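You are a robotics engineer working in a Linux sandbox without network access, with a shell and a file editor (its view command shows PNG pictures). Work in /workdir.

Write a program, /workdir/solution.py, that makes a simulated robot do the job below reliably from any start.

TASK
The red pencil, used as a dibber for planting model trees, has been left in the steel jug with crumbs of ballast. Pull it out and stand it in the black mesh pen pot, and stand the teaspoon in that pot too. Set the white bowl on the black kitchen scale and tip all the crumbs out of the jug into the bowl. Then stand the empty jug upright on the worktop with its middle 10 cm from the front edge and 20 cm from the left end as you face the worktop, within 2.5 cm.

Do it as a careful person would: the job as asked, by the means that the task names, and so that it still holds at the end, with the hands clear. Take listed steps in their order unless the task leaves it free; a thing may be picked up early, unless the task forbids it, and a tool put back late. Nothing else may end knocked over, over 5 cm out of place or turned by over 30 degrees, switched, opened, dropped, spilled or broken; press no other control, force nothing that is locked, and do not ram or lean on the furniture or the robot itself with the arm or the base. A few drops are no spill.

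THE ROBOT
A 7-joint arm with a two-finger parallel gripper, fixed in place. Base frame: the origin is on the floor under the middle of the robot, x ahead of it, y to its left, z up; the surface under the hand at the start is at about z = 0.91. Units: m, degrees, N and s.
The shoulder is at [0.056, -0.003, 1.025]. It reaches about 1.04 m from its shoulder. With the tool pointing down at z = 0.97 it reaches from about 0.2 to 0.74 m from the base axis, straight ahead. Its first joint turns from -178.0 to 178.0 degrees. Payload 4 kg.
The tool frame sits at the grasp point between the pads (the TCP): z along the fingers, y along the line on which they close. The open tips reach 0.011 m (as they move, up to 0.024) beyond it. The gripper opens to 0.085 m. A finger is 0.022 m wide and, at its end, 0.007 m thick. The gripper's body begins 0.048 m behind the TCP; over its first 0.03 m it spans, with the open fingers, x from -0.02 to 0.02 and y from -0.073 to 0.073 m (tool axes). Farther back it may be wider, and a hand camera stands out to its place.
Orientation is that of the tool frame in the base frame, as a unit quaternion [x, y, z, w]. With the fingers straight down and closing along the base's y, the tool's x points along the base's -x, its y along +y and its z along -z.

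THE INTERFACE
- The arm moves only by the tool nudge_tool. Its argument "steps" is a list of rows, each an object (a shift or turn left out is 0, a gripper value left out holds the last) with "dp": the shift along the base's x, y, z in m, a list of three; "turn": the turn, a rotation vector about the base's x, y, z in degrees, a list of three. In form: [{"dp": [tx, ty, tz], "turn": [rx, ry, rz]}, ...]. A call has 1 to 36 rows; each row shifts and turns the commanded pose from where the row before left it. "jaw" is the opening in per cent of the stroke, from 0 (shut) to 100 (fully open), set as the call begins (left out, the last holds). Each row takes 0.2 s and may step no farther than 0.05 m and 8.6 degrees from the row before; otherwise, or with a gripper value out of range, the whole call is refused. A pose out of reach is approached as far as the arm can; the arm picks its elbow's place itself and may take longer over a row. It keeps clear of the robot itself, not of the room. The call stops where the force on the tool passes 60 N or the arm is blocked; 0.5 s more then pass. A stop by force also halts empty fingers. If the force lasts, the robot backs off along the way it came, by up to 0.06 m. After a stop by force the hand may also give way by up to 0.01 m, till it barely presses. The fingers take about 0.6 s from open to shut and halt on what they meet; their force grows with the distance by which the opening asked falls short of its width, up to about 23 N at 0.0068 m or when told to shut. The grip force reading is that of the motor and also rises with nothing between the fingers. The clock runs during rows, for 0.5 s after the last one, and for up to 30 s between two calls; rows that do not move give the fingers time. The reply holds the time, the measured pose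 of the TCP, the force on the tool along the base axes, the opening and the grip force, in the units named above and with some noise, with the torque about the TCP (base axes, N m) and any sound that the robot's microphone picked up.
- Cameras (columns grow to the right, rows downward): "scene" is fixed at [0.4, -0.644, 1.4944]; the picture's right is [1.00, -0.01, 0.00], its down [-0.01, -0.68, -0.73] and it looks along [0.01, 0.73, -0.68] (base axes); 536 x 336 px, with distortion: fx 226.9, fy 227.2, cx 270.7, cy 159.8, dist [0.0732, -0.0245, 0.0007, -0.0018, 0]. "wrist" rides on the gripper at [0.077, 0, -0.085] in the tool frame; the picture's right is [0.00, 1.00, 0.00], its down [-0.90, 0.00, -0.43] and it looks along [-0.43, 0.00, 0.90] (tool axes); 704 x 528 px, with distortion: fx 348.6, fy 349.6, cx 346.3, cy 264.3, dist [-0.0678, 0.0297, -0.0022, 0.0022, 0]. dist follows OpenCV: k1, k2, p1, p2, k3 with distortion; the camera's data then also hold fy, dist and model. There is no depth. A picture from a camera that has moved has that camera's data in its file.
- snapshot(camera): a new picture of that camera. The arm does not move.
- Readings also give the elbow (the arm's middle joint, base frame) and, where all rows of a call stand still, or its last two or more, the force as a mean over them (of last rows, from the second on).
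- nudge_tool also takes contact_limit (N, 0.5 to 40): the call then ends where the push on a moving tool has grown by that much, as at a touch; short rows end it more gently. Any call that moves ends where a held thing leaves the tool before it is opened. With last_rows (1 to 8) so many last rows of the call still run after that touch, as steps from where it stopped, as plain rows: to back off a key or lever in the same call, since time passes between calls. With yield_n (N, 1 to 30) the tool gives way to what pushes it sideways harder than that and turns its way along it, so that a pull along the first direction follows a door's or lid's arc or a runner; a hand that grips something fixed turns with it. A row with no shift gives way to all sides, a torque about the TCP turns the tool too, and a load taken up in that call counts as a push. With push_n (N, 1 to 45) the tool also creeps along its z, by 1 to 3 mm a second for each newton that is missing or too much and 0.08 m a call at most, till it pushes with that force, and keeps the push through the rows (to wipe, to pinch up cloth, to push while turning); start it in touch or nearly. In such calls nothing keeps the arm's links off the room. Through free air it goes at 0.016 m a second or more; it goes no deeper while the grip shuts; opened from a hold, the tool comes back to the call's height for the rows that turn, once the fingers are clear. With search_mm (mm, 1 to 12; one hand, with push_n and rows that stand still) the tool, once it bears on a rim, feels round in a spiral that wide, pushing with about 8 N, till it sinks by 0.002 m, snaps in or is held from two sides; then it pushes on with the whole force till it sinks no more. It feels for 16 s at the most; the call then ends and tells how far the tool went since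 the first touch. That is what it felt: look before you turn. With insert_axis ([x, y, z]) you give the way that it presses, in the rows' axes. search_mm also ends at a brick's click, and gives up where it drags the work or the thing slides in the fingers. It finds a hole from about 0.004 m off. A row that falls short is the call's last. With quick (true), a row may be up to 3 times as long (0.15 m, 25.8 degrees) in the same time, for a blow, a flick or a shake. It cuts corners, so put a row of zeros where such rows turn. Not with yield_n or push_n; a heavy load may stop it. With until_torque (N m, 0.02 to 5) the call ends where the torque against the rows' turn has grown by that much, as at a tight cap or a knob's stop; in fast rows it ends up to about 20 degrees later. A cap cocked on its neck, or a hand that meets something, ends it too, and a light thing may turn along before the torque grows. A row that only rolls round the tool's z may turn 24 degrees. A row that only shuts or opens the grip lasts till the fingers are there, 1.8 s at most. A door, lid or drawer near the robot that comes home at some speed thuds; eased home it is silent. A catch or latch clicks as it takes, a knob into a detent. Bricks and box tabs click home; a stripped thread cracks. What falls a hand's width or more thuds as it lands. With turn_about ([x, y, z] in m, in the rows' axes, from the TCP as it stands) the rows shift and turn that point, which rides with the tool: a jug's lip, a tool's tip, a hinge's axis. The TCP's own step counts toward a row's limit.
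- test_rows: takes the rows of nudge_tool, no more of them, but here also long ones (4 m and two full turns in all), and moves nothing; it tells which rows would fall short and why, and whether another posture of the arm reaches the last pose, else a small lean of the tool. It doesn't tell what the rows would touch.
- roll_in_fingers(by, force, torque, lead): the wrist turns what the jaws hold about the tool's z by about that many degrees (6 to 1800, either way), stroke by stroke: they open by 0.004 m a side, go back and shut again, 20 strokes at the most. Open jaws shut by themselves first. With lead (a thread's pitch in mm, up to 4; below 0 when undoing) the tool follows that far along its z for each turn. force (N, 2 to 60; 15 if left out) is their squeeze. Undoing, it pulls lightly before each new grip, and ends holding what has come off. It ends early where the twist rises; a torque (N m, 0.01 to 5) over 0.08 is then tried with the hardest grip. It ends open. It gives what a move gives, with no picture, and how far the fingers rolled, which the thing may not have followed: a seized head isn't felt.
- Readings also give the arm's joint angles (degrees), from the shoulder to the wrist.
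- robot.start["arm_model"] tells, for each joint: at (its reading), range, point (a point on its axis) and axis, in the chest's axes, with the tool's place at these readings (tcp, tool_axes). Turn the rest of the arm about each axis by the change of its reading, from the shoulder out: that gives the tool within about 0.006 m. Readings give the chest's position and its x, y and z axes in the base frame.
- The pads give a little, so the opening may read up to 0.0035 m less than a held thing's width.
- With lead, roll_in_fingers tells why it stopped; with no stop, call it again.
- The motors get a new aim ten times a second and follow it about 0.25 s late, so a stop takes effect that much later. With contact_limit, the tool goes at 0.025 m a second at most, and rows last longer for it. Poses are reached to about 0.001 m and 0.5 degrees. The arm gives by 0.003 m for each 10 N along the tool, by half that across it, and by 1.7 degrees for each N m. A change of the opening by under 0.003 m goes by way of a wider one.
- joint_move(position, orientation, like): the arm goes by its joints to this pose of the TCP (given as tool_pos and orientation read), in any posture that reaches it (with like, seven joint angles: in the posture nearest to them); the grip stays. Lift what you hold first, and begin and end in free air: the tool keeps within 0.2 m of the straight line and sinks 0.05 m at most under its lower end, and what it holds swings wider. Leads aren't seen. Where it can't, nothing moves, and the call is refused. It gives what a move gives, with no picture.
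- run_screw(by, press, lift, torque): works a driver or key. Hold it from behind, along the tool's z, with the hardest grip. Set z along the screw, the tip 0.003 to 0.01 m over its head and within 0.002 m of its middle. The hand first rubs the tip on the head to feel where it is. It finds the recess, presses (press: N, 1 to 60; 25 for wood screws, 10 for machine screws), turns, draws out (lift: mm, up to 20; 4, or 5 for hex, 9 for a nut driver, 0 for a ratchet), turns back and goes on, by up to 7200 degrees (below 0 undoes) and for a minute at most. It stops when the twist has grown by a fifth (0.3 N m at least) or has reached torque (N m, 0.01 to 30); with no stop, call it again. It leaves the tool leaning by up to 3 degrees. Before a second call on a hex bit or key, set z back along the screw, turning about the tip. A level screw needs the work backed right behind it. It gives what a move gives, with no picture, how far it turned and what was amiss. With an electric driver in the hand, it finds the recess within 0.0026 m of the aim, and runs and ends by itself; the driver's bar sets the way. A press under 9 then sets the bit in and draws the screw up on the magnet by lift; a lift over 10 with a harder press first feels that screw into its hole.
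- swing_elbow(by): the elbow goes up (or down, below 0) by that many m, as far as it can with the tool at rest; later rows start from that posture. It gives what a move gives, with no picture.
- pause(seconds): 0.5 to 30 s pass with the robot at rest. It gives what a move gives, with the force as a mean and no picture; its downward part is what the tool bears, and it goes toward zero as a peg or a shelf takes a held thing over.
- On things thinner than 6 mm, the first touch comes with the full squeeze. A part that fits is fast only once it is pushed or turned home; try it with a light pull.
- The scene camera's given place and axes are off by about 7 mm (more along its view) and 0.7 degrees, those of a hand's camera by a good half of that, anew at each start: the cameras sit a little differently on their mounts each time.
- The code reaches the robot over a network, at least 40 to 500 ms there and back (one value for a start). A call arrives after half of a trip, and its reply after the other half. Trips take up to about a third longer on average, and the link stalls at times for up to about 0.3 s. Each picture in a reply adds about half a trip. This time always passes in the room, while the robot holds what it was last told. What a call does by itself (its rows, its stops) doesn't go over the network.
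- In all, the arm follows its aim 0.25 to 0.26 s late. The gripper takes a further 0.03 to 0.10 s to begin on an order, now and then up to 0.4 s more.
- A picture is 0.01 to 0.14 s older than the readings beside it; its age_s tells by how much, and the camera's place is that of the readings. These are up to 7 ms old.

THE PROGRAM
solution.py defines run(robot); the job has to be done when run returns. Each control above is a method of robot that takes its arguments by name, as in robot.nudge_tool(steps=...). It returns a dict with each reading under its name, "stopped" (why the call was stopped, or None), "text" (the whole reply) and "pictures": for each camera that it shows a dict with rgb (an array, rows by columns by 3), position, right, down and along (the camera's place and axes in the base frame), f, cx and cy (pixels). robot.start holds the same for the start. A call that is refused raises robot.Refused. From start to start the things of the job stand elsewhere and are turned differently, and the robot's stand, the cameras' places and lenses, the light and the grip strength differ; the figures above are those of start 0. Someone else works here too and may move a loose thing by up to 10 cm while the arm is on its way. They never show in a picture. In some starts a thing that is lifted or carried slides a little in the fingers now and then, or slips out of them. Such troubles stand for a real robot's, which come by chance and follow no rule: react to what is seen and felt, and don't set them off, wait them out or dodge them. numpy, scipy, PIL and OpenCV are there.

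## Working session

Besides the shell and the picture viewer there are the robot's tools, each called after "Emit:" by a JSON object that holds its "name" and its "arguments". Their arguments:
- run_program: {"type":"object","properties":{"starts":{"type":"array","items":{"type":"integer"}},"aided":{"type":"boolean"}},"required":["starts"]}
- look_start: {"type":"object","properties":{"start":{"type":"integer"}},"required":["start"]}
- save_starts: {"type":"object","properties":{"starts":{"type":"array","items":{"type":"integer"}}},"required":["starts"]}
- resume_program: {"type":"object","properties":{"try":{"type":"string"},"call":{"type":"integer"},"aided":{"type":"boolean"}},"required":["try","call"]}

Start 0 reads:
t: 0.0
tool_pos: [0.3716, 0.06, 1.2291]
orientation: [0.001, 1.0, 0.001, 0.001]
ft_force: [0.9, -0.3, 0.3]
moment: [0.0, -0.02, 0.01]
finger_gap: 0.0854
gripper_force: 0.1
joint angles: [-52.0, 15.3, -86.7, 68.9, 16.2, 109.3, 150.9]
elbow: [0.1189, -0.0888, 1.4336]
chest position: [-0.0001, -0.0001, 1.0247]
chest axes: [[1.0, -0.0004, 0.0], [0.0004, 1.0, 0.0], [0.0, 0.0, 1.0]]
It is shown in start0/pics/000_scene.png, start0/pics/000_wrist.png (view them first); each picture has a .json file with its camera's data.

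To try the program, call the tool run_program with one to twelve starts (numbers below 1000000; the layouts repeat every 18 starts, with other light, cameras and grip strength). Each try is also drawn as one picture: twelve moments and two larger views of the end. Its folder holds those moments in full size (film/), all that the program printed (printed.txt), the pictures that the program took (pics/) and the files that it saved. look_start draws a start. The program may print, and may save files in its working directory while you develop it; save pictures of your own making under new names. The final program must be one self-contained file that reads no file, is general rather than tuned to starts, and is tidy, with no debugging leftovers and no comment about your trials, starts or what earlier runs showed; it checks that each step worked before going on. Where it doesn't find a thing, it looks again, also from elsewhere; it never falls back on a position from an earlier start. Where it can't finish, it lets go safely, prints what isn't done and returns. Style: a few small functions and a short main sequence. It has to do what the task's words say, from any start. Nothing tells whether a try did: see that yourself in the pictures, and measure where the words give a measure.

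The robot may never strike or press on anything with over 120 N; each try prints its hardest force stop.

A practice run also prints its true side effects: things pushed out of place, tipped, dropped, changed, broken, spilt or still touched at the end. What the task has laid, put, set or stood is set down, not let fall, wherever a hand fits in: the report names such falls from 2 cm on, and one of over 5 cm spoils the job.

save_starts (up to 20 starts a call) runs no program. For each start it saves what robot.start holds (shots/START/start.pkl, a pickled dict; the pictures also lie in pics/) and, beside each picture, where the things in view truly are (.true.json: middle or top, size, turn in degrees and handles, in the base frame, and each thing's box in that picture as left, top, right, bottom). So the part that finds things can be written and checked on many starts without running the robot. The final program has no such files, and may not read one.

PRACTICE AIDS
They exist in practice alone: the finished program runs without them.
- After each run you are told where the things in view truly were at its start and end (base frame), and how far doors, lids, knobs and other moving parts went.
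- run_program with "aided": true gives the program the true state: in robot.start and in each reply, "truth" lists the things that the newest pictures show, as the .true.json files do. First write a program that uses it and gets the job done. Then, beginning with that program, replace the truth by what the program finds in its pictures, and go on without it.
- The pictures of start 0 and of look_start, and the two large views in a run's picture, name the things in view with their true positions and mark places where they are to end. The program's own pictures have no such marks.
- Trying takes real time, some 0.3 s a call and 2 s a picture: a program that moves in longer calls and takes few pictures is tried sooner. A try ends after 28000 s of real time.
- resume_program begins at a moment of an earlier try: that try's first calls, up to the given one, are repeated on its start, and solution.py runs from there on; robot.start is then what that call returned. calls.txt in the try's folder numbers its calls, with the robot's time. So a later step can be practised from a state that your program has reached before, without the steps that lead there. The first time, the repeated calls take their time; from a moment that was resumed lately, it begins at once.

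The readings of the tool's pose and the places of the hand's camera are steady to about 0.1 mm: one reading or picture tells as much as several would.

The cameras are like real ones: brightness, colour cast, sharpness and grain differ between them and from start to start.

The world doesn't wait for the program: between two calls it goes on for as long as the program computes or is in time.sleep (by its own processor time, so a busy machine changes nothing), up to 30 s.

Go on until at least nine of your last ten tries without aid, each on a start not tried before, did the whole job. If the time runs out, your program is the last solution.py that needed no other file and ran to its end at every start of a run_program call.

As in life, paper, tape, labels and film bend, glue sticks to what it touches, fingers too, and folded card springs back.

```bash
cd /workdir; ls -laR . | head -50; cat start0/pics/*.json; nproc; free -g; python3 -c "import numpy, scipy, cv2, PIL; print(numpy.__version__, scipy.__version__, cv2.__version__, PIL.__version__)"; pip list 2>/dev/null
```

```text
.:
total 16
drwxr-xr-x  4 agent agent 4096 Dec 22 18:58 .
drwxr-xr-x 22 root  root  4096 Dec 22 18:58 ..
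drwxr-xr-x  2 agent agent 4096 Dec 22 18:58 pics
drwxr-xr-x  3 agent agent 4096 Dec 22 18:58 start0

./pics:
total 8
drwxr-xr-x 2 agent agent 4096 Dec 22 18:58 .
drwxr-xr-x 4 agent agent 4096 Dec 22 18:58 ..

./start0:
total 12
drwxr-xr-x 3 agent agent 4096 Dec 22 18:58 .
drwxr-xr-x 4 agent agent 4096 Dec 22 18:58 ..
drwxr-xr-x 2 agent agent 4096 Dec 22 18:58 pics

./start0/pics:
total 696
drwxr-xr-x 2 agent agent   4096 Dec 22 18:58 .
drwxr-xr-x 3 agent agent   4096 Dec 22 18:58 ..
-rw-r--r-- 1 agent agent    273 Jan  1  1970 000_scene.json
-rw-r--r-- 1 agent agent 223858 Jan  1  1970 000_scene.png
-rw-r--r-- 1 agent agent    274 Jan  1  1970 000_wrist.json
-rw-r--r-- 1 agent agent 468683 Jan  1  1970 000_wrist.png
{"position": [0.4, -0.644, 1.4944], "right": [0.9999, -0.0117, 0.0], "down": [-0.008, -0.6786, -0.7345], "along": [0.0086, 0.7344, -0.6786], "f": 226.9, "cx": 270.7, "cy": 159.8, "fy": 227.2, "dist": [0.0732, -0.0245, 0.0007, -0.0018, 0], "model": "radial", "age_s": 0.074}{"position": [0.2942, 0.0593, 1.3134], "right": [0.0018, 1.0, 0.0011], "down": [0.9017, -0.0021, 0.4324], "along": [0.4324, 0.0002, -0.9017], "f": 348.6, "cx": 346.3, "cy": 264.3, "fy": 349.6, "dist": [-0.0678, 0.0297, -0.0022, 0.0022, 0], "model": "radial", "age_s": 0.089}2
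               total        used        free      shared  buff/cache   available
Mem:               3           0           3           0           0           3
Swap:              0           0           0
2.3.5 1.16.1 4.12.0 12.3.0
```

View /workdir/start0/pics/000_scene.png

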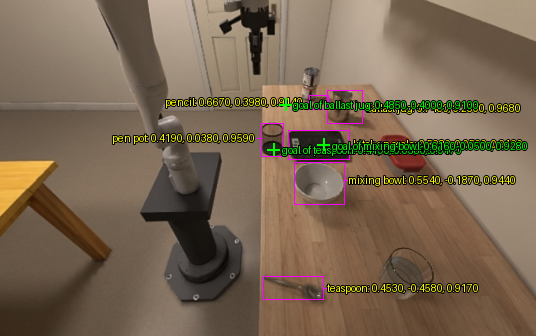

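View /workdir/start0/pics/000_wrist.png

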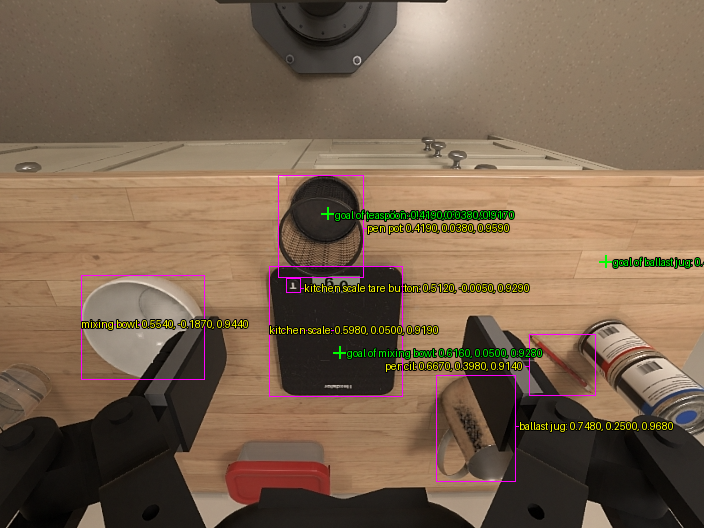

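Emit:
{"name": "save_starts", "arguments": {"starts": [0,1,2,3,4,5,6,7,8,9,10,11,12,13,14,15,16,17]}}

```text
shots/0: start.pkl, pics/000_scene.true.json, pics/000_wrist.true.json
shots/1: start.pkl, pics/000_scene.true.json, pics/000_wrist.true.json
shots/2: start.pkl, pics/000_scene.true.json, pics/000_wrist.true.json
shots/3: start.pkl, pics/000_scene.true.json, pics/000_wrist.true.json
shots/4: start.pkl, pics/000_scene.true.json, pics/000_wrist.true.json
shots/5: start.pkl, pics/000_scene.true.json, pics/000_wrist.true.json
shots/6: start.pkl, pics/000_scene.true.json, pics/000_wrist.true.json
shots/7: start.pkl, pics/000_scene.true.json, pics/000_wrist.true.json
shots/8: start.pkl, pics/000_scene.true.json, pics/000_wrist.true.json
shots/9: start.pkl, pics/000_scene.true.json, pics/000_wrist.true.json
shots/10: start.pkl, pics/000_scene.true.json, pics/000_wrist.true.json
shots/11: start.pkl, pics/000_scene.true.json, pics/000_wrist.true.json
shots/12: start.pkl, pics/000_scene.true.json, pics/000_wrist.true.json
shots/13: start.pkl, pics/000_scene.true.json, pics/000_wrist.true.json
shots/14: start.pkl, pics/000_scene.true.json, pics/000_wrist.true.json
shots/15: start.pkl, pics/000_scene.true.json, pics/000_wrist.true.json
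shots/16: start.pkl, pics/000_scene.true.json, pics/000_wrist.true.json
shots/17: start.pkl, pics/000_scene.true.json, pics/000_wrist.true.json
```

Emit:
{"name": "look_start", "arguments": {"start": 1}}

```text
t: 0.0
tool_pos: [0.2586, -0.2731, 1.229]
orientation: [0.0, 1.0, 0.0, 0.0]
ft_force: [0.5, 0.4, 0.2]
moment: [0.0, -0.03, 0.01]
finger_gap: 0.085
gripper_force: 0.2
joint angles: [-35.0, 4.9, 22.2, 67.9, -1.9, 107.6, -123.5]
elbow: [0.0839, -0.0268, 1.4432]
chest position: [-0.0001, 0.0001, 1.0249]
chest axes: [[1.0, -0.0004, 0.0], [0.0004, 1.0, 0.0], [0.0, 0.0, 1.0]]
pictures: runs/002_start1/pics/000_scene.png, runs/002_start1/pics/000_wrist.png
```

```bash
cd /workdir; ls -R shots/0 runs | head -40; cat shots/0/pics/000_scene.true.json; echo; cat shots/0/pics/000_wrist.true.json; python3 -c "
import pickle
d=pickle.load(open('shots/0/start.pkl','rb'))
for k,v in d.items():
    if k=='pictures':
        for c,p in v.items():
            print(c,{a:(b.shape if hasattr(b,'shape') and b.ndim>1 else b) for a,b in p.items()})
    else: print(k,':',v)
"
```

```text
runs:
002_start1

runs/002_start1:
pics

runs/002_start1/pics:
000_scene.json
000_scene.png
000_wrist.json
000_wrist.png

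shots/0:
pics
start.pkl

shots/0/pics:
000_scene.json
000_scene.png
000_scene.true.json
000_wrist.json
000_wrist.png
000_wrist.true.json
{"time_s": 0.0, "things": [{"name": "pencil", "centre": [0.667, 0.398, 0.914], "size": [0.172, 0.008, 0.008], "yaw": -131.0, "tilt": 112, "foot_top_z": [0.909, 0.919], "box": [309, 95, 328, 109]}, {"name": "pen pot", "centre": [0.419, 0.038, 0.959], "size": [0.08, 0.08, 0.098], "yaw": 137.0, "tilt": 0, "foot_top_z": [0.91, 1.008], "box": [261, 123, 283, 156]}, {"name": "teaspoon", "centre": [0.453, -0.458, 0.917], "size": [0.14, 0.029, 0.014], "yaw": -18.0, "tilt": 0, "foot_top_z": [0.91, 0.924], "handles": [[0.434, -0.452, 0.917]], "box": [263, 276, 323, 299]}, {"name": "mixing bowl", "centre": [0.554, -0.187, 0.944], "size": [0.15, 0.148, 0.068], "yaw": -175.0, "tilt": 0, "foot_top_z": [0.91, 0.978], "box": [294, 162, 344, 204]}, {"name": "kitchen scale pan", "top": [0.616, 0.05, 0.928], "size": [0.146, 0.14], "yaw": -90.0}, {"name": "ballast jug", "centre": [0.748, 0.25, 0.968], "size": [0.14, 0.096, 0.116], "yaw": -40.0, "tilt": 0, "foot_top_z": [0.91, 1.026], "handles": [[0.8, 0.206, 0.984]], "box": [327, 90, 362, 123]}, {"name": "hobby cupboard worktop", "top": [0.688, -0.5, 0.91], "size": [2.192, 0.596], "yaw": -90.0}, {"name": "kitchen scale tare button", "centre": [0.512, -0.005, 0.929], "handles": [[0.512, -0.005, 0.931]], "moves": "slides", "axis": [0.0, 0.0, -1.0], "now": -0.0, "shut_open": [0.0, 0.002]}, {"name": "kitchen scale", "centre": [0.598, 0.05, 0.919], "size": [0.17, 0.22, 0.018], "yaw": -90.0, "tilt": 0, "foot_top_z": [0.91, 0.928], "box": [288, 130, 349, 159]}]}
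{"time_s": 0.0, "things": [{"name": "pencil", "centre": [0.667, 0.398, 0.914], "size": [0.172, 0.008, 0.008], "yaw": -131.0, "tilt": 112, "foot_top_z": [0.909, 0.919], "box": [529, 334, 595, 395]}, {"name": "pen pot", "centre": [0.419, 0.038, 0.959], "size": [0.08, 0.08, 0.098], "yaw": 137.0, "tilt": 0, "foot_top_z": [0.91, 1.008], "box": [278, 175, 363, 277]}, {"name": "teaspoon", "centre": [0.453, -0.458, 0.917], "size": [0.14, 0.029, 0.014], "yaw": -18.0, "tilt": 0, "foot_top_z": [0.91, 0.924], "handles": [[0.434, -0.452, 0.917]]}, {"name": "mixing bowl", "centre": [0.554, -0.187, 0.944], "size": [0.15, 0.148, 0.068], "yaw": -175.0, "tilt": 0, "foot_top_z": [0.91, 0.978], "box": [81, 275, 204, 379]}, {"name": "kitchen scale pan", "top": [0.616, 0.05, 0.928], "size": [0.146, 0.14], "yaw": -90.0}, {"name": "ballast jug", "centre": [0.748, 0.25, 0.968], "size": [0.14, 0.096, 0.116], "yaw": -40.0, "tilt": 0, "foot_top_z": [0.91, 1.026], "handles": [[0.8, 0.206, 0.984]], "box": [436, 375, 515, 481]}, {"name": "hobby cupboard worktop", "top": [0.688, -0.5, 0.91], "size": [2.192, 0.596], "yaw": -90.0}, {"name": "kitchen scale tare button", "centre": [0.512, -0.005, 0.929], "handles": [[0.512, -0.005, 0.931]], "moves": "slides", "axis": [0.0, 0.0, -1.0], "now": -0.0, "shut_open": [0.0, 0.002], "box": [286, 278, 300, 292]}, {"name": "kitchen scale", "centre": [0.598, 0.05, 0.919], "size": [0.17, 0.22, 0.018], "yaw": -90.0, "tilt": 0, "foot_top_z": [0.91, 0.928], "box": [269, 266, 402, 396]}]}stopped : None
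text : t: 0.0
tool_pos: [0.3716, 0.06, 1.2291]
orientation: [0.001, 1.0, 0.001, 0.001]
ft_force: [0.9, -0.3, 0.3]
moment: [0.0, -0.02, 0.01]
finger_gap: 0.0854
gripper_force: 0.1
joint angles: [-52.0, 15.3, -86.7, 68.9, 16.2, 109.3, 150.9]
elbow: [0.1189, -0.0888, 1.4336]
chest position: [-0.0001, -0.0001, 1.0247]
chest axes: [[1.0, -0.0004, 0.0], [0.0004, 1.0, 0.0], [0.0, 0.0, 1.0]]
t : 0.0
tool_pos : [0.3716, 0.06, 1.2291]
orientation : [0.001, 1.0, 0.001, 0.001]
ft_force : [0.9, -0.3, 0.3]
moment : [0.0, -0.02, 0.01]
finger_gap : 0.0854
gripper_force : 0.1
joint angles : [-52.0, 15.3, -86.7, 68.9, 16.2, 109.3, 150.9]
elbow : [0.1189, -0.0888, 1.4336]
chest position : [-0.0001, -0.0001, 1.0247]
chest axes : [[1.0, -0.0004, 0.0], [0.0004, 1.0, 0.0], [0.0, 0.0, 1.0]]
scene {'position': array([ 0.4   , -0.644 ,  1.4944]), 'right': array([ 0.9999, -0.0117,  0.    ]), 'down': array([-0.008 , -0.6786, -0.7345]), 'along': array([ 0.0086,  0.7344, -0.6786]), 'f': 226.9, 'cx': 270.7, 'cy': 159.8, 'fy': 227.2, 'dist': array([ 0.0732, -0.0245,  0.0007, -0.0018,  0.    ]), 'model': 'radial', 'age_s': 0.074, 'rgb': (336, 536, 3)}
wrist {'position': array([0.2942, 0.0593, 1.3134]), 'right': array([0.0018, 1.    , 0.0011]), 'down': array([ 0.9017, -0.0021,  0.4324]), 'along': array([ 4.324e-01,  2.000e-04, -9.017e-01]), 'f': 348.6, 'cx': 346.3, 'cy': 264.3, 'fy': 349.6, 'dist': array([-0.0678,  0.0297, -0.0022,  0.0022,  0.    ]), 'model': 'radial', 'age_s': 0.089, 'rgb': (528, 704, 3)}
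arm_model : {'at': [-51.96, 15.27, -86.67, 68.89, 16.21, 109.32, 150.88], 'range': [[-175.0, 175.0], [-126.0, 126.0], [-175.0, 175.0], [2.0, 145.0], [-175.0, 175.0], [-117.0, 117.0], [-175.0, 175.0]], 'point': [[0.06, 0.0, -0.1284], [0.0558, -0.0033, 0.0], [0.0849, -0.0509, 0.203], [0.1155, -0.0895, 0.4076], [0.2838, 0.0111, 0.4787], [0.371, 0.0597, 0.514], [0.3713, 0.06, 0.3465]], 'axis': [[0.0, 0.0, 1.0], [0.7876, 0.6162, 0.0], [-0.1623, 0.2074, -0.9647], [-0.5477, 0.7943, 0.2629], [-0.8241, -0.458, -0.3332], [-0.4857, 0.8741, -0.0003], [-0.0022, -0.001, 1.0]], 'slides': [False, False, False, False, False, False, False], 'tcp': [0.3716, 0.0602, 0.2045], 'tool_axes': [[-1.0, 0.0011, -0.0022], [0.0011, 1.0, 0.001], [0.0022, 0.001, -1.0]]}
```

View /workdir/runs/002_start1/pics/000_scene.png

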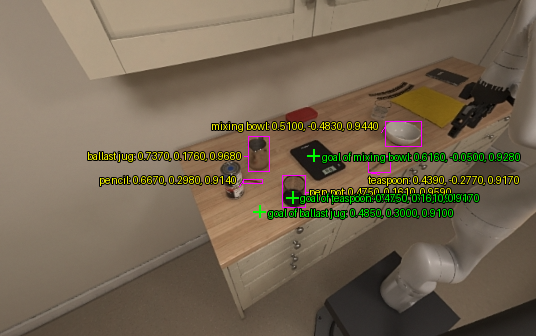

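View /workdir/runs/002_start1/pics/000_wrist.png

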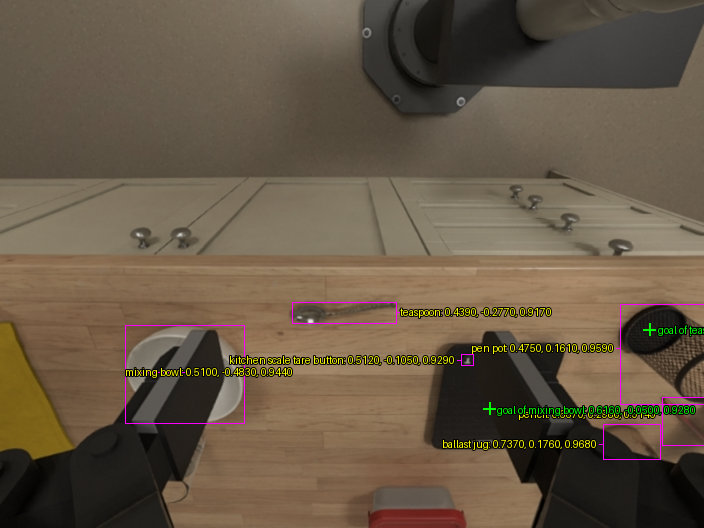

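```bash
cd /workdir; cat > tab.py <<'E'
import json,pickle,sys
for s in map(int,sys.argv[1:]):
    d=pickle.load(open(f'shots/{s}/start.pkl','rb'))
    T={}
    for c in ('scene','wrist'):
        for t in json.load(open(f'shots/{s}/pics/000_{c}.true.json'))['things']:
            T[t['name']]=t
    sc=d['pictures']['scene']
    print('==',s,'tool',d['tool_pos'],'cam',sc['position'],sc['along'],sc['f'],sc['rgb'].shape,d['pictures']['wrist']['f'],d['pictures']['wrist']['rgb'].shape)
    for n,t in sorted(T.items()):
        print('   ',n,t.get('centre',t.get('top')),t.get('size'),t.get('yaw'),t.get('tilt'),t.get('foot_top_z'),t.get('handles',''))
E
python3 tab.py $(seq 0 17)
```

```text
== 0 tool [0.3716, 0.06, 1.2291] cam [ 0.4    -0.644   1.4944] [ 0.0086  0.7344 -0.6786] 226.9 (336, 536, 3) 348.6 (528, 704, 3)
    ballast jug [0.748, 0.25, 0.968] [0.14, 0.096, 0.116] -40.0 0 [0.91, 1.026] [[0.8, 0.206, 0.984]]
    hobby cupboard worktop [0.688, -0.5, 0.91] [2.192, 0.596] -90.0 None None 
    kitchen scale [0.598, 0.05, 0.919] [0.17, 0.22, 0.018] -90.0 0 [0.91, 0.928] 
    kitchen scale pan [0.616, 0.05, 0.928] [0.146, 0.14] -90.0 None None 
    kitchen scale tare button [0.512, -0.005, 0.929] None None None None [[0.512, -0.005, 0.931]]
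    mixing bowl [0.554, -0.187, 0.944] [0.15, 0.148, 0.068] -175.0 0 [0.91, 0.978] 
    pen pot [0.419, 0.038, 0.959] [0.08, 0.08, 0.098] 137.0 0 [0.91, 1.008] 
    pencil [0.667, 0.398, 0.914] [0.172, 0.008, 0.008] -131.0 112 [0.909, 0.919] 
    teaspoon [0.453, -0.458, 0.917] [0.14, 0.029, 0.014] -18.0 0 [0.91, 0.924] [[0.434, -0.452, 0.917]]
== 1 tool [0.2586, -0.2731, 1.229] cam [0.055  0.4971 1.6543] [ 0.6169 -0.349  -0.7054] 225.4 (336, 536, 3) 348.6 (528, 704, 3)
    ballast jug [0.737, 0.176, 0.968] [0.14, 0.096, 0.116] -40.0 0 [0.91, 1.026] [[0.789, 0.132, 0.984]]
    kitchen scale pan [0.616, -0.05, 0.928] [0.146, 0.14] -90.0 None None 
    kitchen scale tare button [0.512, -0.105, 0.929] None None None None [[0.512, -0.105, 0.931]]
    mixing bowl [0.51, -0.483, 0.944] [0.15, 0.148, 0.068] -87.0 0 [0.91, 0.978] 
    pen pot [0.475, 0.161, 0.959] [0.08, 0.08, 0.098] -86.0 0 [0.91, 1.008] 
    pencil [0.667, 0.298, 0.914] [0.172, 0.008, 0.008] -131.0 112 [0.909, 0.919] 
    teaspoon [0.439, -0.277, 0.917] [0.14, 0.029, 0.014] -85.0 0 [0.91, 0.924] [[0.437, -0.258, 0.917]]
== 2 tool [0.3359, 0.1696, 1.2662] cam [ 0.4005 -0.4963  1.4927] [ 0.0581  0.4507 -0.8908] 189.2 (336, 536, 3) 348.6 (528, 704, 3)
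    ballast jug [0.701, 0.196, 0.968] [0.14, 0.096, 0.116] -40.0 0 [0.91, 1.026] [[0.753, 0.152, 0.984]]
    hobby cupboard worktop [0.638, -0.55, 0.91] [2.192, 0.596] -90.0 None None 
    kitchen scale [0.548, 0.0, 0.919] [0.17, 0.22, 0.018] -90.0 0 [0.91, 0.928] 
    kitchen scale pan [0.566, 0.0, 0.928] [0.146, 0.14] -90.0 None None 
    kitchen scale tare button [0.462, -0.055, 0.929] None None None None [[0.462, -0.055, 0.931]]
    mixing bowl [0.658, -0.359, 0.944] [0.15, 0.148, 0.068] 89.0 0 [0.91, 0.978] 
    pen pot [0.498, 0.204, 0.959] [0.08, 0.08, 0.098] 88.0 0 [0.91, 1.008] 
    pencil [0.617, 0.348, 0.914] [0.172, 0.008, 0.008] -131.0 112 [0.909, 0.919] 
    small enamel tin [0.57, 0.398, 1.018] [0.074, 0.074, 0.072] 180.0 0 [0.982, 1.054] 
    teaspoon [0.354, -0.473, 0.917] [0.14, 0.029, 0.014] -103.0 0 [0.91, 0.924] [[0.358, -0.454, 0.917]]
== 3 tool [0.355, -0.1244, 1.2289] cam [0.0504 0.644  1.4945] [ 0.0594 -0.7382 -0.672 ] 225.3 (336, 536, 3) 348.6 (528, 704, 3)
    ballast jug [0.61, 0.18, 0.968] [0.14, 0.096, 0.116] -40.0 0 [0.91, 1.026] [[0.662, 0.136, 0.984]]
    hobby cupboard worktop [0.638, -0.55, 0.91] [2.192, 0.596] -90.0 None None 
    kitchen scale [0.548, 0.0, 0.919] [0.17, 0.22, 0.018] -90.0 0 [0.91, 0.928] 
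    kitchen scale pan [0.566, 0.0, 0.928] [0.146, 0.14] -90.0 None None 
    kitchen scale tare button [0.462, -0.055, 0.929] None None None None [[0.462, -0.055, 0.931]]
    mixing bowl [0.63, -0.258, 0.944] [0.15, 0.148, 0.068] 108.0 0 [0.91, 0.978] 
    pen pot [0.383, 0.2, 0.959] [0.08, 0.08, 0.098] -93.0 0 [0.91, 1.008] 
    pencil [0.617, 0.349, 0.914] [0.172, 0.008, 0.008] -131.0 112 [0.909, 0.919] 
    teaspoon [0.519, -0.482, 0.917] [0.14, 0.029, 0.014] -156.0 0 [0.91, 0.924] [[0.537, -0.474, 0.917]]
== 4 tool [0.3892, 0.245, 1.229] cam [ 0.3998 -0.4956  1.4932] [-0.0215  0.5426 -0.8397] 189.2 (336, 536, 3) 348.6 (528, 704, 3)
    ballast jug [0.732, 0.19, 0.968] [0.14, 0.096, 0.116] -40.0 0 [0.91, 1.026] [[0.784, 0.146, 0.984]]
    hobby cupboard worktop [0.688, -0.55, 0.91] [2.192, 0.596] -90.0 None None 
    kitchen scale [0.598, 0.0, 0.919] [0.17, 0.22, 0.018] -90.0 0 [0.91, 0.928] 
    kitchen scale pan [0.616, 0.0, 0.928] [0.146, 0.14] -90.0 None None 
    kitchen scale tare button [0.512, -0.055, 0.929] None None None None [[0.512, -0.055, 0.931]]
    mixing bowl [0.681, -0.213, 0.944] [0.15, 0.148, 0.068] 63.0 0 [0.91, 0.978] 
    pen pot [0.45, 0.168, 0.959] [0.08, 0.08, 0.098] 174.0 0 [0.91, 1.008] 
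    pencil [0.667, 0.348, 0.914] [0.172, 0.008, 0.008] -131.0 112 [0.909, 0.919] 
    small enamel tin [0.62, 0.398, 0.946] [0.074, 0.074, 0.072] 180.0 0 [0.91, 0.982] 
    teaspoon [0.437, -0.441, 0.917] [0.14, 0.029, 0.014] 137.0 0 [0.91, 0.924] [[0.451, -0.454, 0.917]]
== 5 tool [0.3704, -0.0645, 1.2605] cam [0.0554 0.6465 1.4949] [ 0.6586 -0.4325 -0.6158] 240.0 (336, 536, 3) 348.6 (528, 704, 3)
    ballast jug [0.723, 0.148, 0.968] [0.14, 0.096, 0.116] -40.0 0 [0.91, 1.026] [[0.775, 0.104, 0.984]]
    hobby cupboard worktop [0.688, -0.6, 0.91] [2.192, 0.596] -90.0 None None 
    kitchen scale [0.598, -0.05, 0.919] [0.17, 0.22, 0.018] -90.0 0 [0.91, 0.928] 
    kitchen scale pan [0.616, -0.05, 0.928] [0.146, 0.14] -90.0 None None 
    kitchen scale tare button [0.512, -0.105, 0.929] None None None None [[0.512, -0.105, 0.931]]
    mixing bowl [0.607, -0.317, 0.944] [0.15, 0.148, 0.068] -165.0 0 [0.91, 0.978] 
    pen pot [0.421, 0.126, 0.959] [0.08, 0.08, 0.098] -57.0 0 [0.91, 1.008] 
    pencil [0.667, 0.299, 0.914] [0.172, 0.008, 0.008] -131.0 112 [0.909, 0.919] 
    teaspoon [0.51, -0.638, 0.917] [0.14, 0.029, 0.014] 60.0 0 [0.91, 0.924] [[0.5, -0.655, 0.917]]
== 6 tool [0.3725, 0.0549, 1.229] cam [ 0.2178 -0.4967  1.6528] [-0.2637  0.3993 -0.8781] 189.2 (336, 536, 3) 348.6 (528, 704, 3)
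    ballast jug [0.594, 0.23, 0.968] [0.14, 0.096, 0.116] -40.0 0 [0.91, 1.026] [[0.646, 0.186, 0.984]]
    kitchen scale [0.548, 0.0, 0.919] [0.17, 0.22, 0.018] -90.0 0 [0.91, 0.928] 
    kitchen scale pan [0.566, 0.0, 0.928] [0.146, 0.14] -90.0 None None 
    kitchen scale tare button [0.462, -0.055, 0.929] None None None None [[0.462, -0.055, 0.931]]
    mixing bowl [0.665, -0.227, 0.944] [0.15, 0.148, 0.068] 90.0 0 [0.91, 0.978] 
    pen pot [0.401, 0.174, 0.959] [0.08, 0.08, 0.098] 57.0 0 [0.91, 1.008] 
    pencil [0.575, 0.29, 1.033] [0.172, 0.008, 0.008] -95.0 22 [1.001, 1.065] 
    small enamel tin [0.57, 0.398, 1.018] [0.074, 0.074, 0.072] 180.0 0 [0.982, 1.054] 
    teaspoon [0.389, -0.523, 0.917] [0.14, 0.029, 0.014] -154.0 0 [0.91, 0.924] [[0.406, -0.515, 0.917]]
== 7 tool [0.326, 0.1879, 1.2552] cam [ 0.4007 -0.4949  1.4937] [ 0.088   0.6257 -0.7751] 188.9 (336, 536, 3) 348.6 (528, 704, 3)
    ballast jug [0.723, 0.181, 0.968] [0.14, 0.096, 0.116] -40.0 0 [0.91, 1.026] [[0.775, 0.137, 0.984]]
    hobby cupboard worktop [0.688, -0.55, 0.91] [2.192, 0.596] -90.0 None None 
    kitchen scale pan [0.616, 0.0, 0.928] [0.146, 0.14] -90.0 None None 
    kitchen scale tare button [0.512, -0.055, 0.929] None None None None [[0.512, -0.055, 0.931]]
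    mixing bowl [0.651, -0.267, 0.944] [0.15, 0.148, 0.068] -102.0 0 [0.91, 0.978] 
    pen pot [0.443, 0.166, 0.959] [0.08, 0.08, 0.098] -71.0 0 [0.91, 1.008] 
    pencil [0.667, 0.349, 0.914] [0.172, 0.008, 0.008] -131.0 112 [0.909, 0.919] 
    small enamel tin [0.62, 0.398, 1.018] [0.074, 0.074, 0.072] -180.0 0 [0.982, 1.054] 
    teaspoon [0.475, -0.413, 0.917] [0.14, 0.029, 0.014] -32.0 0 [0.91, 0.924] [[0.459, -0.403, 0.917]]
== 8 tool [0.3764, -0.0086, 1.2289] cam [0.052  0.6443 1.4945] [ 0.2522 -0.6908 -0.6776] 206.5 (336, 536, 3) 348.6 (528, 704, 3)
    ballast jug [0.633, 0.235, 0.968] [0.14, 0.096, 0.116] -40.0 0 [0.91, 1.026] [[0.685, 0.191, 0.984]]
    hobby cupboard worktop [0.738, -0.55, 0.91] [2.192, 0.596] -90.0 None None 
    kitchen scale [0.648, 0.0, 0.919] [0.17, 0.22, 0.018] -90.0 0 [0.91, 0.928] 
    kitchen scale pan [0.666, 0.0, 0.928] [0.146, 0.14] -90.0 None None 
    kitchen scale tare button [0.562, -0.055, 0.929] None None None None [[0.562, -0.055, 0.931]]
    mixing bowl [0.637, -0.211, 0.944] [0.15, 0.148, 0.068] -66.0 0 [0.91, 0.978] 
    pen pot [0.491, 0.196, 0.959] [0.08, 0.08, 0.098] 3.0 0 [0.91, 1.008] 
    pencil [0.717, 0.348, 0.914] [0.172, 0.008, 0.008] -131.0 112 [0.909, 0.919] 
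    teaspoon [0.538, -0.391, 0.917] [0.14, 0.029, 0.014] -22.0 0 [0.91, 0.924] [[0.52, -0.384, 0.917]]
== 9 tool [0.3558, -0.1223, 1.229] cam [0.4026 0.6455 1.6537] [ 0.3224 -0.5494 -0.7708] 226.1 (336, 536, 3) 348.6 (528, 704, 3)
    ballast jug [0.587, 0.229, 0.968] [0.14, 0.096, 0.116] -40.0 0 [0.91, 1.026] [[0.639, 0.185, 0.984]]
    hobby cupboard worktop [0.638, -0.55, 0.91] [2.192, 0.596] -90.0 None None 
    kitchen scale [0.548, 0.0, 0.919] [0.17, 0.22, 0.018] -90.0 0 [0.91, 0.928] 
    kitchen scale pan [0.566, 0.0, 0.928] [0.146, 0.14] -90.0 None None 
    kitchen scale tare button [0.462, -0.055, 0.929] None None None None [[0.462, -0.055, 0.931]]
    mixing bowl [0.426, -0.198, 0.944] [0.15, 0.148, 0.068] -13.0 0 [0.91, 0.978] 
    pen pot [0.428, 0.16, 0.959] [0.08, 0.08, 0.098] -23.0 0 [0.91, 1.008] 
    pencil [0.575, 0.29, 1.033] [0.172, 0.008, 0.008] -102.0 20 [1.004, 1.063] 
    teaspoon [0.479, -0.604, 0.917] [0.14, 0.029, 0.014] 24.0 0 [0.91, 0.924] [[0.461, -0.612, 0.917]]
== 10 tool [0.2997, -0.2276, 1.2291] cam [ 0.3989 -0.4953  1.4934] [-0.1291  0.5768 -0.8066] 277.0 (336, 536, 3) 348.6 (528, 704, 3)
    ballast jug [0.653, 0.253, 0.968] [0.14, 0.096, 0.116] -40.0 0 [0.91, 1.026] [[0.705, 0.209, 0.984]]
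    kitchen scale pan [0.616, 0.0, 0.928] [0.146, 0.14] -90.0 None None 
    kitchen scale tare button [0.512, -0.055, 0.929] None None None None [[0.512, -0.055, 0.931]]
    mixing bowl [0.565, -0.197, 0.944] [0.15, 0.148, 0.068] -158.0 0 [0.91, 0.978] 
    pen pot [0.444, 0.172, 0.959] [0.08, 0.08, 0.098] 35.0 0 [0.91, 1.008] 
    pencil [0.634, 0.271, 0.986] [0.172, 0.008, 0.008] -79.0 56 [0.913, 1.06] 
    teaspoon [0.409, -0.248, 0.917] [0.14, 0.029, 0.014] -100.0 0 [0.91, 0.924] [[0.412, -0.229, 0.917]]
== 11 tool [0.3491, 0.1402, 1.2633] cam [0.4018 0.4967 1.6527] [ 0.223  -0.4031 -0.8876] 246.8 (336, 536, 3) 348.6 (528, 704, 3)
    ballast jug [0.725, 0.174, 0.968] [0.14, 0.096, 0.116] -40.0 0 [0.91, 1.026] [[0.777, 0.13, 0.984]]
    kitchen scale pan [0.616, -0.05, 0.928] [0.146, 0.14] -90.0 None None 
    kitchen scale tare button [0.512, -0.105, 0.929] None None None None [[0.512, -0.105, 0.931]]
    mixing bowl [0.549, -0.315, 0.944] [0.15, 0.148, 0.068] 159.0 0 [0.91, 0.978] 
    pen pot [0.491, 0.115, 0.959] [0.08, 0.08, 0.098] -89.0 0 [0.91, 1.008] 
    pencil [0.667, 0.298, 0.914] [0.172, 0.008, 0.008] -131.0 112 [0.909, 0.919] 
    small enamel tin [0.62, 0.348, 1.018] [0.074, 0.074, 0.072] 180.0 0 [0.982, 1.054] 
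    teaspoon [0.747, -0.372, 0.917] [0.14, 0.029, 0.014] 110.0 0 [0.91, 0.924] [[0.754, -0.39, 0.917]]
== 12 tool [0.3633, 0.0974, 1.2573] cam [0.0545 0.4969 1.4939] [ 0.5478 -0.3827 -0.744 ] 207.2 (336, 536, 3) 348.6 (528, 704, 3)
    ballast jug [0.623, 0.258, 0.968] [0.14, 0.096, 0.116] -40.0 0 [0.91, 1.026] [[0.675, 0.214, 0.984]]
    kitchen scale [0.548, 0.0, 0.919] [0.17, 0.22, 0.018] -90.0 0 [0.91, 0.928] 
    kitchen scale pan [0.566, 0.0, 0.928] [0.146, 0.14] -90.0 None None 
    kitchen scale tare button [0.462, -0.055, 0.929] None None None None [[0.462, -0.055, 0.931]]
    mixing bowl [0.493, -0.427, 0.944] [0.15, 0.148, 0.068] -89.0 0 [0.91, 0.978] 
    pen pot [0.37, 0.028, 0.959] [0.08, 0.08, 0.098] -106.0 0 [0.91, 1.008] 
    pencil [0.572, 0.34, 1.051] [0.172, 0.008, 0.008] -91.0 20 [1.023, 1.079] 
    small enamel tin [0.57, 0.398, 1.018] [0.074, 0.074, 0.072] 180.0 0 [0.982, 1.054] 
== 13 tool [0.373, 0.0523, 1.229] cam [0.4043 0.4975 1.4936] [ 0.529  -0.3091 -0.7904] 189.2 (336, 536, 3) 348.6 (528, 704, 3)
    ballast jug [0.709, 0.191, 0.968] [0.14, 0.096, 0.116] -40.0 0 [0.91, 1.026] [[0.761, 0.147, 0.984]]
    kitchen scale [0.598, 0.0, 0.919] [0.17, 0.22, 0.018] -90.0 0 [0.91, 0.928] 
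    kitchen scale pan [0.616, 0.0, 0.928] [0.146, 0.14] -90.0 None None 
    kitchen scale tare button [0.512, -0.055, 0.929] None None None None [[0.512, -0.055, 0.931]]
    mixing bowl [0.769, -0.291, 0.944] [0.15, 0.148, 0.068] -99.0 0 [0.91, 0.978] 
    pen pot [0.493, 0.155, 0.959] [0.08, 0.08, 0.098] 179.0 0 [0.91, 1.008] 
    pencil [0.667, 0.348, 0.914] [0.172, 0.008, 0.008] -131.0 112 [0.909, 0.919] 
    teaspoon [0.433, -0.513, 0.917] [0.14, 0.029, 0.014] -120.0 0 [0.91, 0.924] [[0.442, -0.496, 0.917]]
== 14 tool [0.359, -0.1122, 1.2289] cam [0.4007 0.4961 1.6528] [ 0.0856 -0.476  -0.8752] 228.1 (336, 536, 3) 348.6 (528, 704, 3)
    ballast jug [0.751, 0.24, 0.968] [0.14, 0.096, 0.116] -40.0 0 [0.91, 1.026] [[0.803, 0.196, 0.984]]
    hobby cupboard worktop [0.688, -0.55, 0.91] [2.192, 0.596] -90.0 None None 
    kitchen scale [0.598, 0.0, 0.919] [0.17, 0.22, 0.018] -90.0 0 [0.91, 0.928] 
    kitchen scale pan [0.616, 0.0, 0.928] [0.146, 0.14] -90.0 None None 
    kitchen scale tare button [0.512, -0.055, 0.929] None None None None [[0.512, -0.055, 0.931]]
    mixing bowl [0.545, -0.264, 0.944] [0.15, 0.148, 0.068] 169.0 0 [0.91, 0.978] 
    pen pot [0.523, 0.191, 0.959] [0.08, 0.08, 0.098] 176.0 0 [0.91, 1.008] 
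    pencil [0.667, 0.348, 0.914] [0.172, 0.008, 0.008] -131.0 112 [0.909, 0.919] 
    teaspoon [0.439, -0.527, 0.917] [0.14, 0.029, 0.014] 63.0 0 [0.91, 0.924] [[0.43, -0.545, 0.917]]
== 15 tool [0.3625, -0.101, 1.229] cam [0.0523 0.644  1.495 ] [ 0.2862 -0.7379 -0.6113] 263.8 (336, 536, 3) 348.6 (528, 704, 3)
    ballast jug [0.612, 0.132, 0.968] [0.14, 0.096, 0.116] -40.0 0 [0.91, 1.026] [[0.664, 0.088, 0.984]]
    hobby cupboard worktop [0.638, -0.6, 0.91] [2.192, 0.596] -90.0 None None 
    kitchen scale [0.548, -0.05, 0.919] [0.17, 0.22, 0.018] -90.0 0 [0.91, 0.928] 
    kitchen scale pan [0.566, -0.05, 0.928] [0.146, 0.14] -90.0 None None 
    kitchen scale tare button [0.462, -0.105, 0.929] None None None None [[0.462, -0.105, 0.931]]
    mixing bowl [0.531, -0.392, 0.944] [0.15, 0.148, 0.068] 83.0 0 [0.91, 0.978] 
    pen pot [0.371, -0.109, 0.959] [0.08, 0.08, 0.098] 110.0 0 [0.91, 1.008] 
    pencil [0.617, 0.299, 0.914] [0.172, 0.008, 0.008] -131.0 112 [0.909, 0.919] 
    teaspoon [0.36, -0.262, 0.917] [0.14, 0.029, 0.014] 86.0 0 [0.91, 0.924] [[0.359, -0.281, 0.917]]
== 16 tool [0.3594, 0.1117, 1.2291] cam [0.223  0.4965 1.4932] [ 0.3658 -0.4279 -0.8265] 225.0 (336, 536, 3) 348.6 (528, 704, 3)
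    ballast jug [0.675, 0.202, 0.968] [0.14, 0.096, 0.116] -40.0 0 [0.91, 1.026] [[0.727, 0.158, 0.984]]
    kitchen scale [0.548, 0.0, 0.919] [0.17, 0.22, 0.018] -90.0 0 [0.91, 0.928] 
    kitchen scale pan [0.566, 0.0, 0.928] [0.146, 0.14] -90.0 None None 
    kitchen scale tare button [0.462, -0.055, 0.929] None None None None [[0.462, -0.055, 0.931]]
    mixing bowl [0.646, -0.274, 0.944] [0.15, 0.148, 0.068] -80.0 0 [0.91, 0.978] 
    pen pot [0.409, 0.192, 0.959] [0.08, 0.08, 0.098] 94.0 0 [0.91, 1.008] 
    pencil [0.617, 0.349, 0.914] [0.172, 0.008, 0.008] -131.0 112 [0.909, 0.919] 
    small enamel tin [0.57, 0.398, 1.018] [0.074, 0.074, 0.072] -180.0 0 [0.982, 1.054] 
    teaspoon [0.438, -0.44, 0.917] [0.14, 0.029, 0.014] -113.0 0 [0.91, 0.924] [[0.445, -0.422, 0.917]]
== 17 tool [0.3467, -0.1458, 1.2289] cam [ 0.4044 -0.6457  1.4946] [ 0.5372  0.5258 -0.6595] 189.2 (336, 536, 3) 348.6 (528, 704, 3)
    ballast jug [0.574, 0.191, 0.968] [0.14, 0.096, 0.116] -40.0 0 [0.91, 1.026] [[0.626, 0.147, 0.984]]
    hobby cupboard worktop [0.638, -0.6, 0.91] [2.192, 0.596] -90.0 None None 
    kitchen scale [0.548, -0.05, 0.919] [0.17, 0.22, 0.018] -90.0 0 [0.91, 0.928] 
    kitchen scale pan [0.566, -0.05, 0.928] [0.146, 0.14] -90.0 None None 
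    kitchen scale tare button [0.462, -0.105, 0.929] None None None None [[0.462, -0.105, 0.931]]
    mixing bowl [0.501, -0.256, 0.944] [0.15, 0.148, 0.068] 74.0 0 [0.91, 0.978] 
    pen pot [0.391, 0.104, 0.959] [0.08, 0.08, 0.098] -126.0 0 [0.91, 1.008] 
    pencil [0.571, 0.243, 1.032] [0.172, 0.008, 0.008] -109.0 28 [0.991, 1.074] 
    teaspoon [0.462, -0.498, 0.917] [0.14, 0.029, 0.014] 55.0 0 [0.91, 0.924] [[0.451, -0.514, 0.917]]
```

```bash
cd /workdir; cat > mont.py <<'E'
import pickle,cv2,numpy as np
for c,cols,sz in (('scene',3,(536,336)),('wrist',3,(528,396))):
  for k in range(2):
    ims=[]
    for s in range(9*k,9*k+9):
        im=pickle.load(open(f'shots/{s}/start.pkl','rb'))['pictures'][c]['rgb'][...,::-1].copy()
        im=cv2.resize(im,sz,interpolation=cv2.INTER_AREA)
        cv2.putText(im,str(s),(5,20),0,0.7,(0,255,255),2)
        ims.append(im)
    cv2.imwrite(f'/tmp/m_{c}{k}.png',np.vstack([np.hstack(ims[i:i+cols]) for i in range(0,9,cols)]))
E
python3 mont.py
```

```text
(no output)
```

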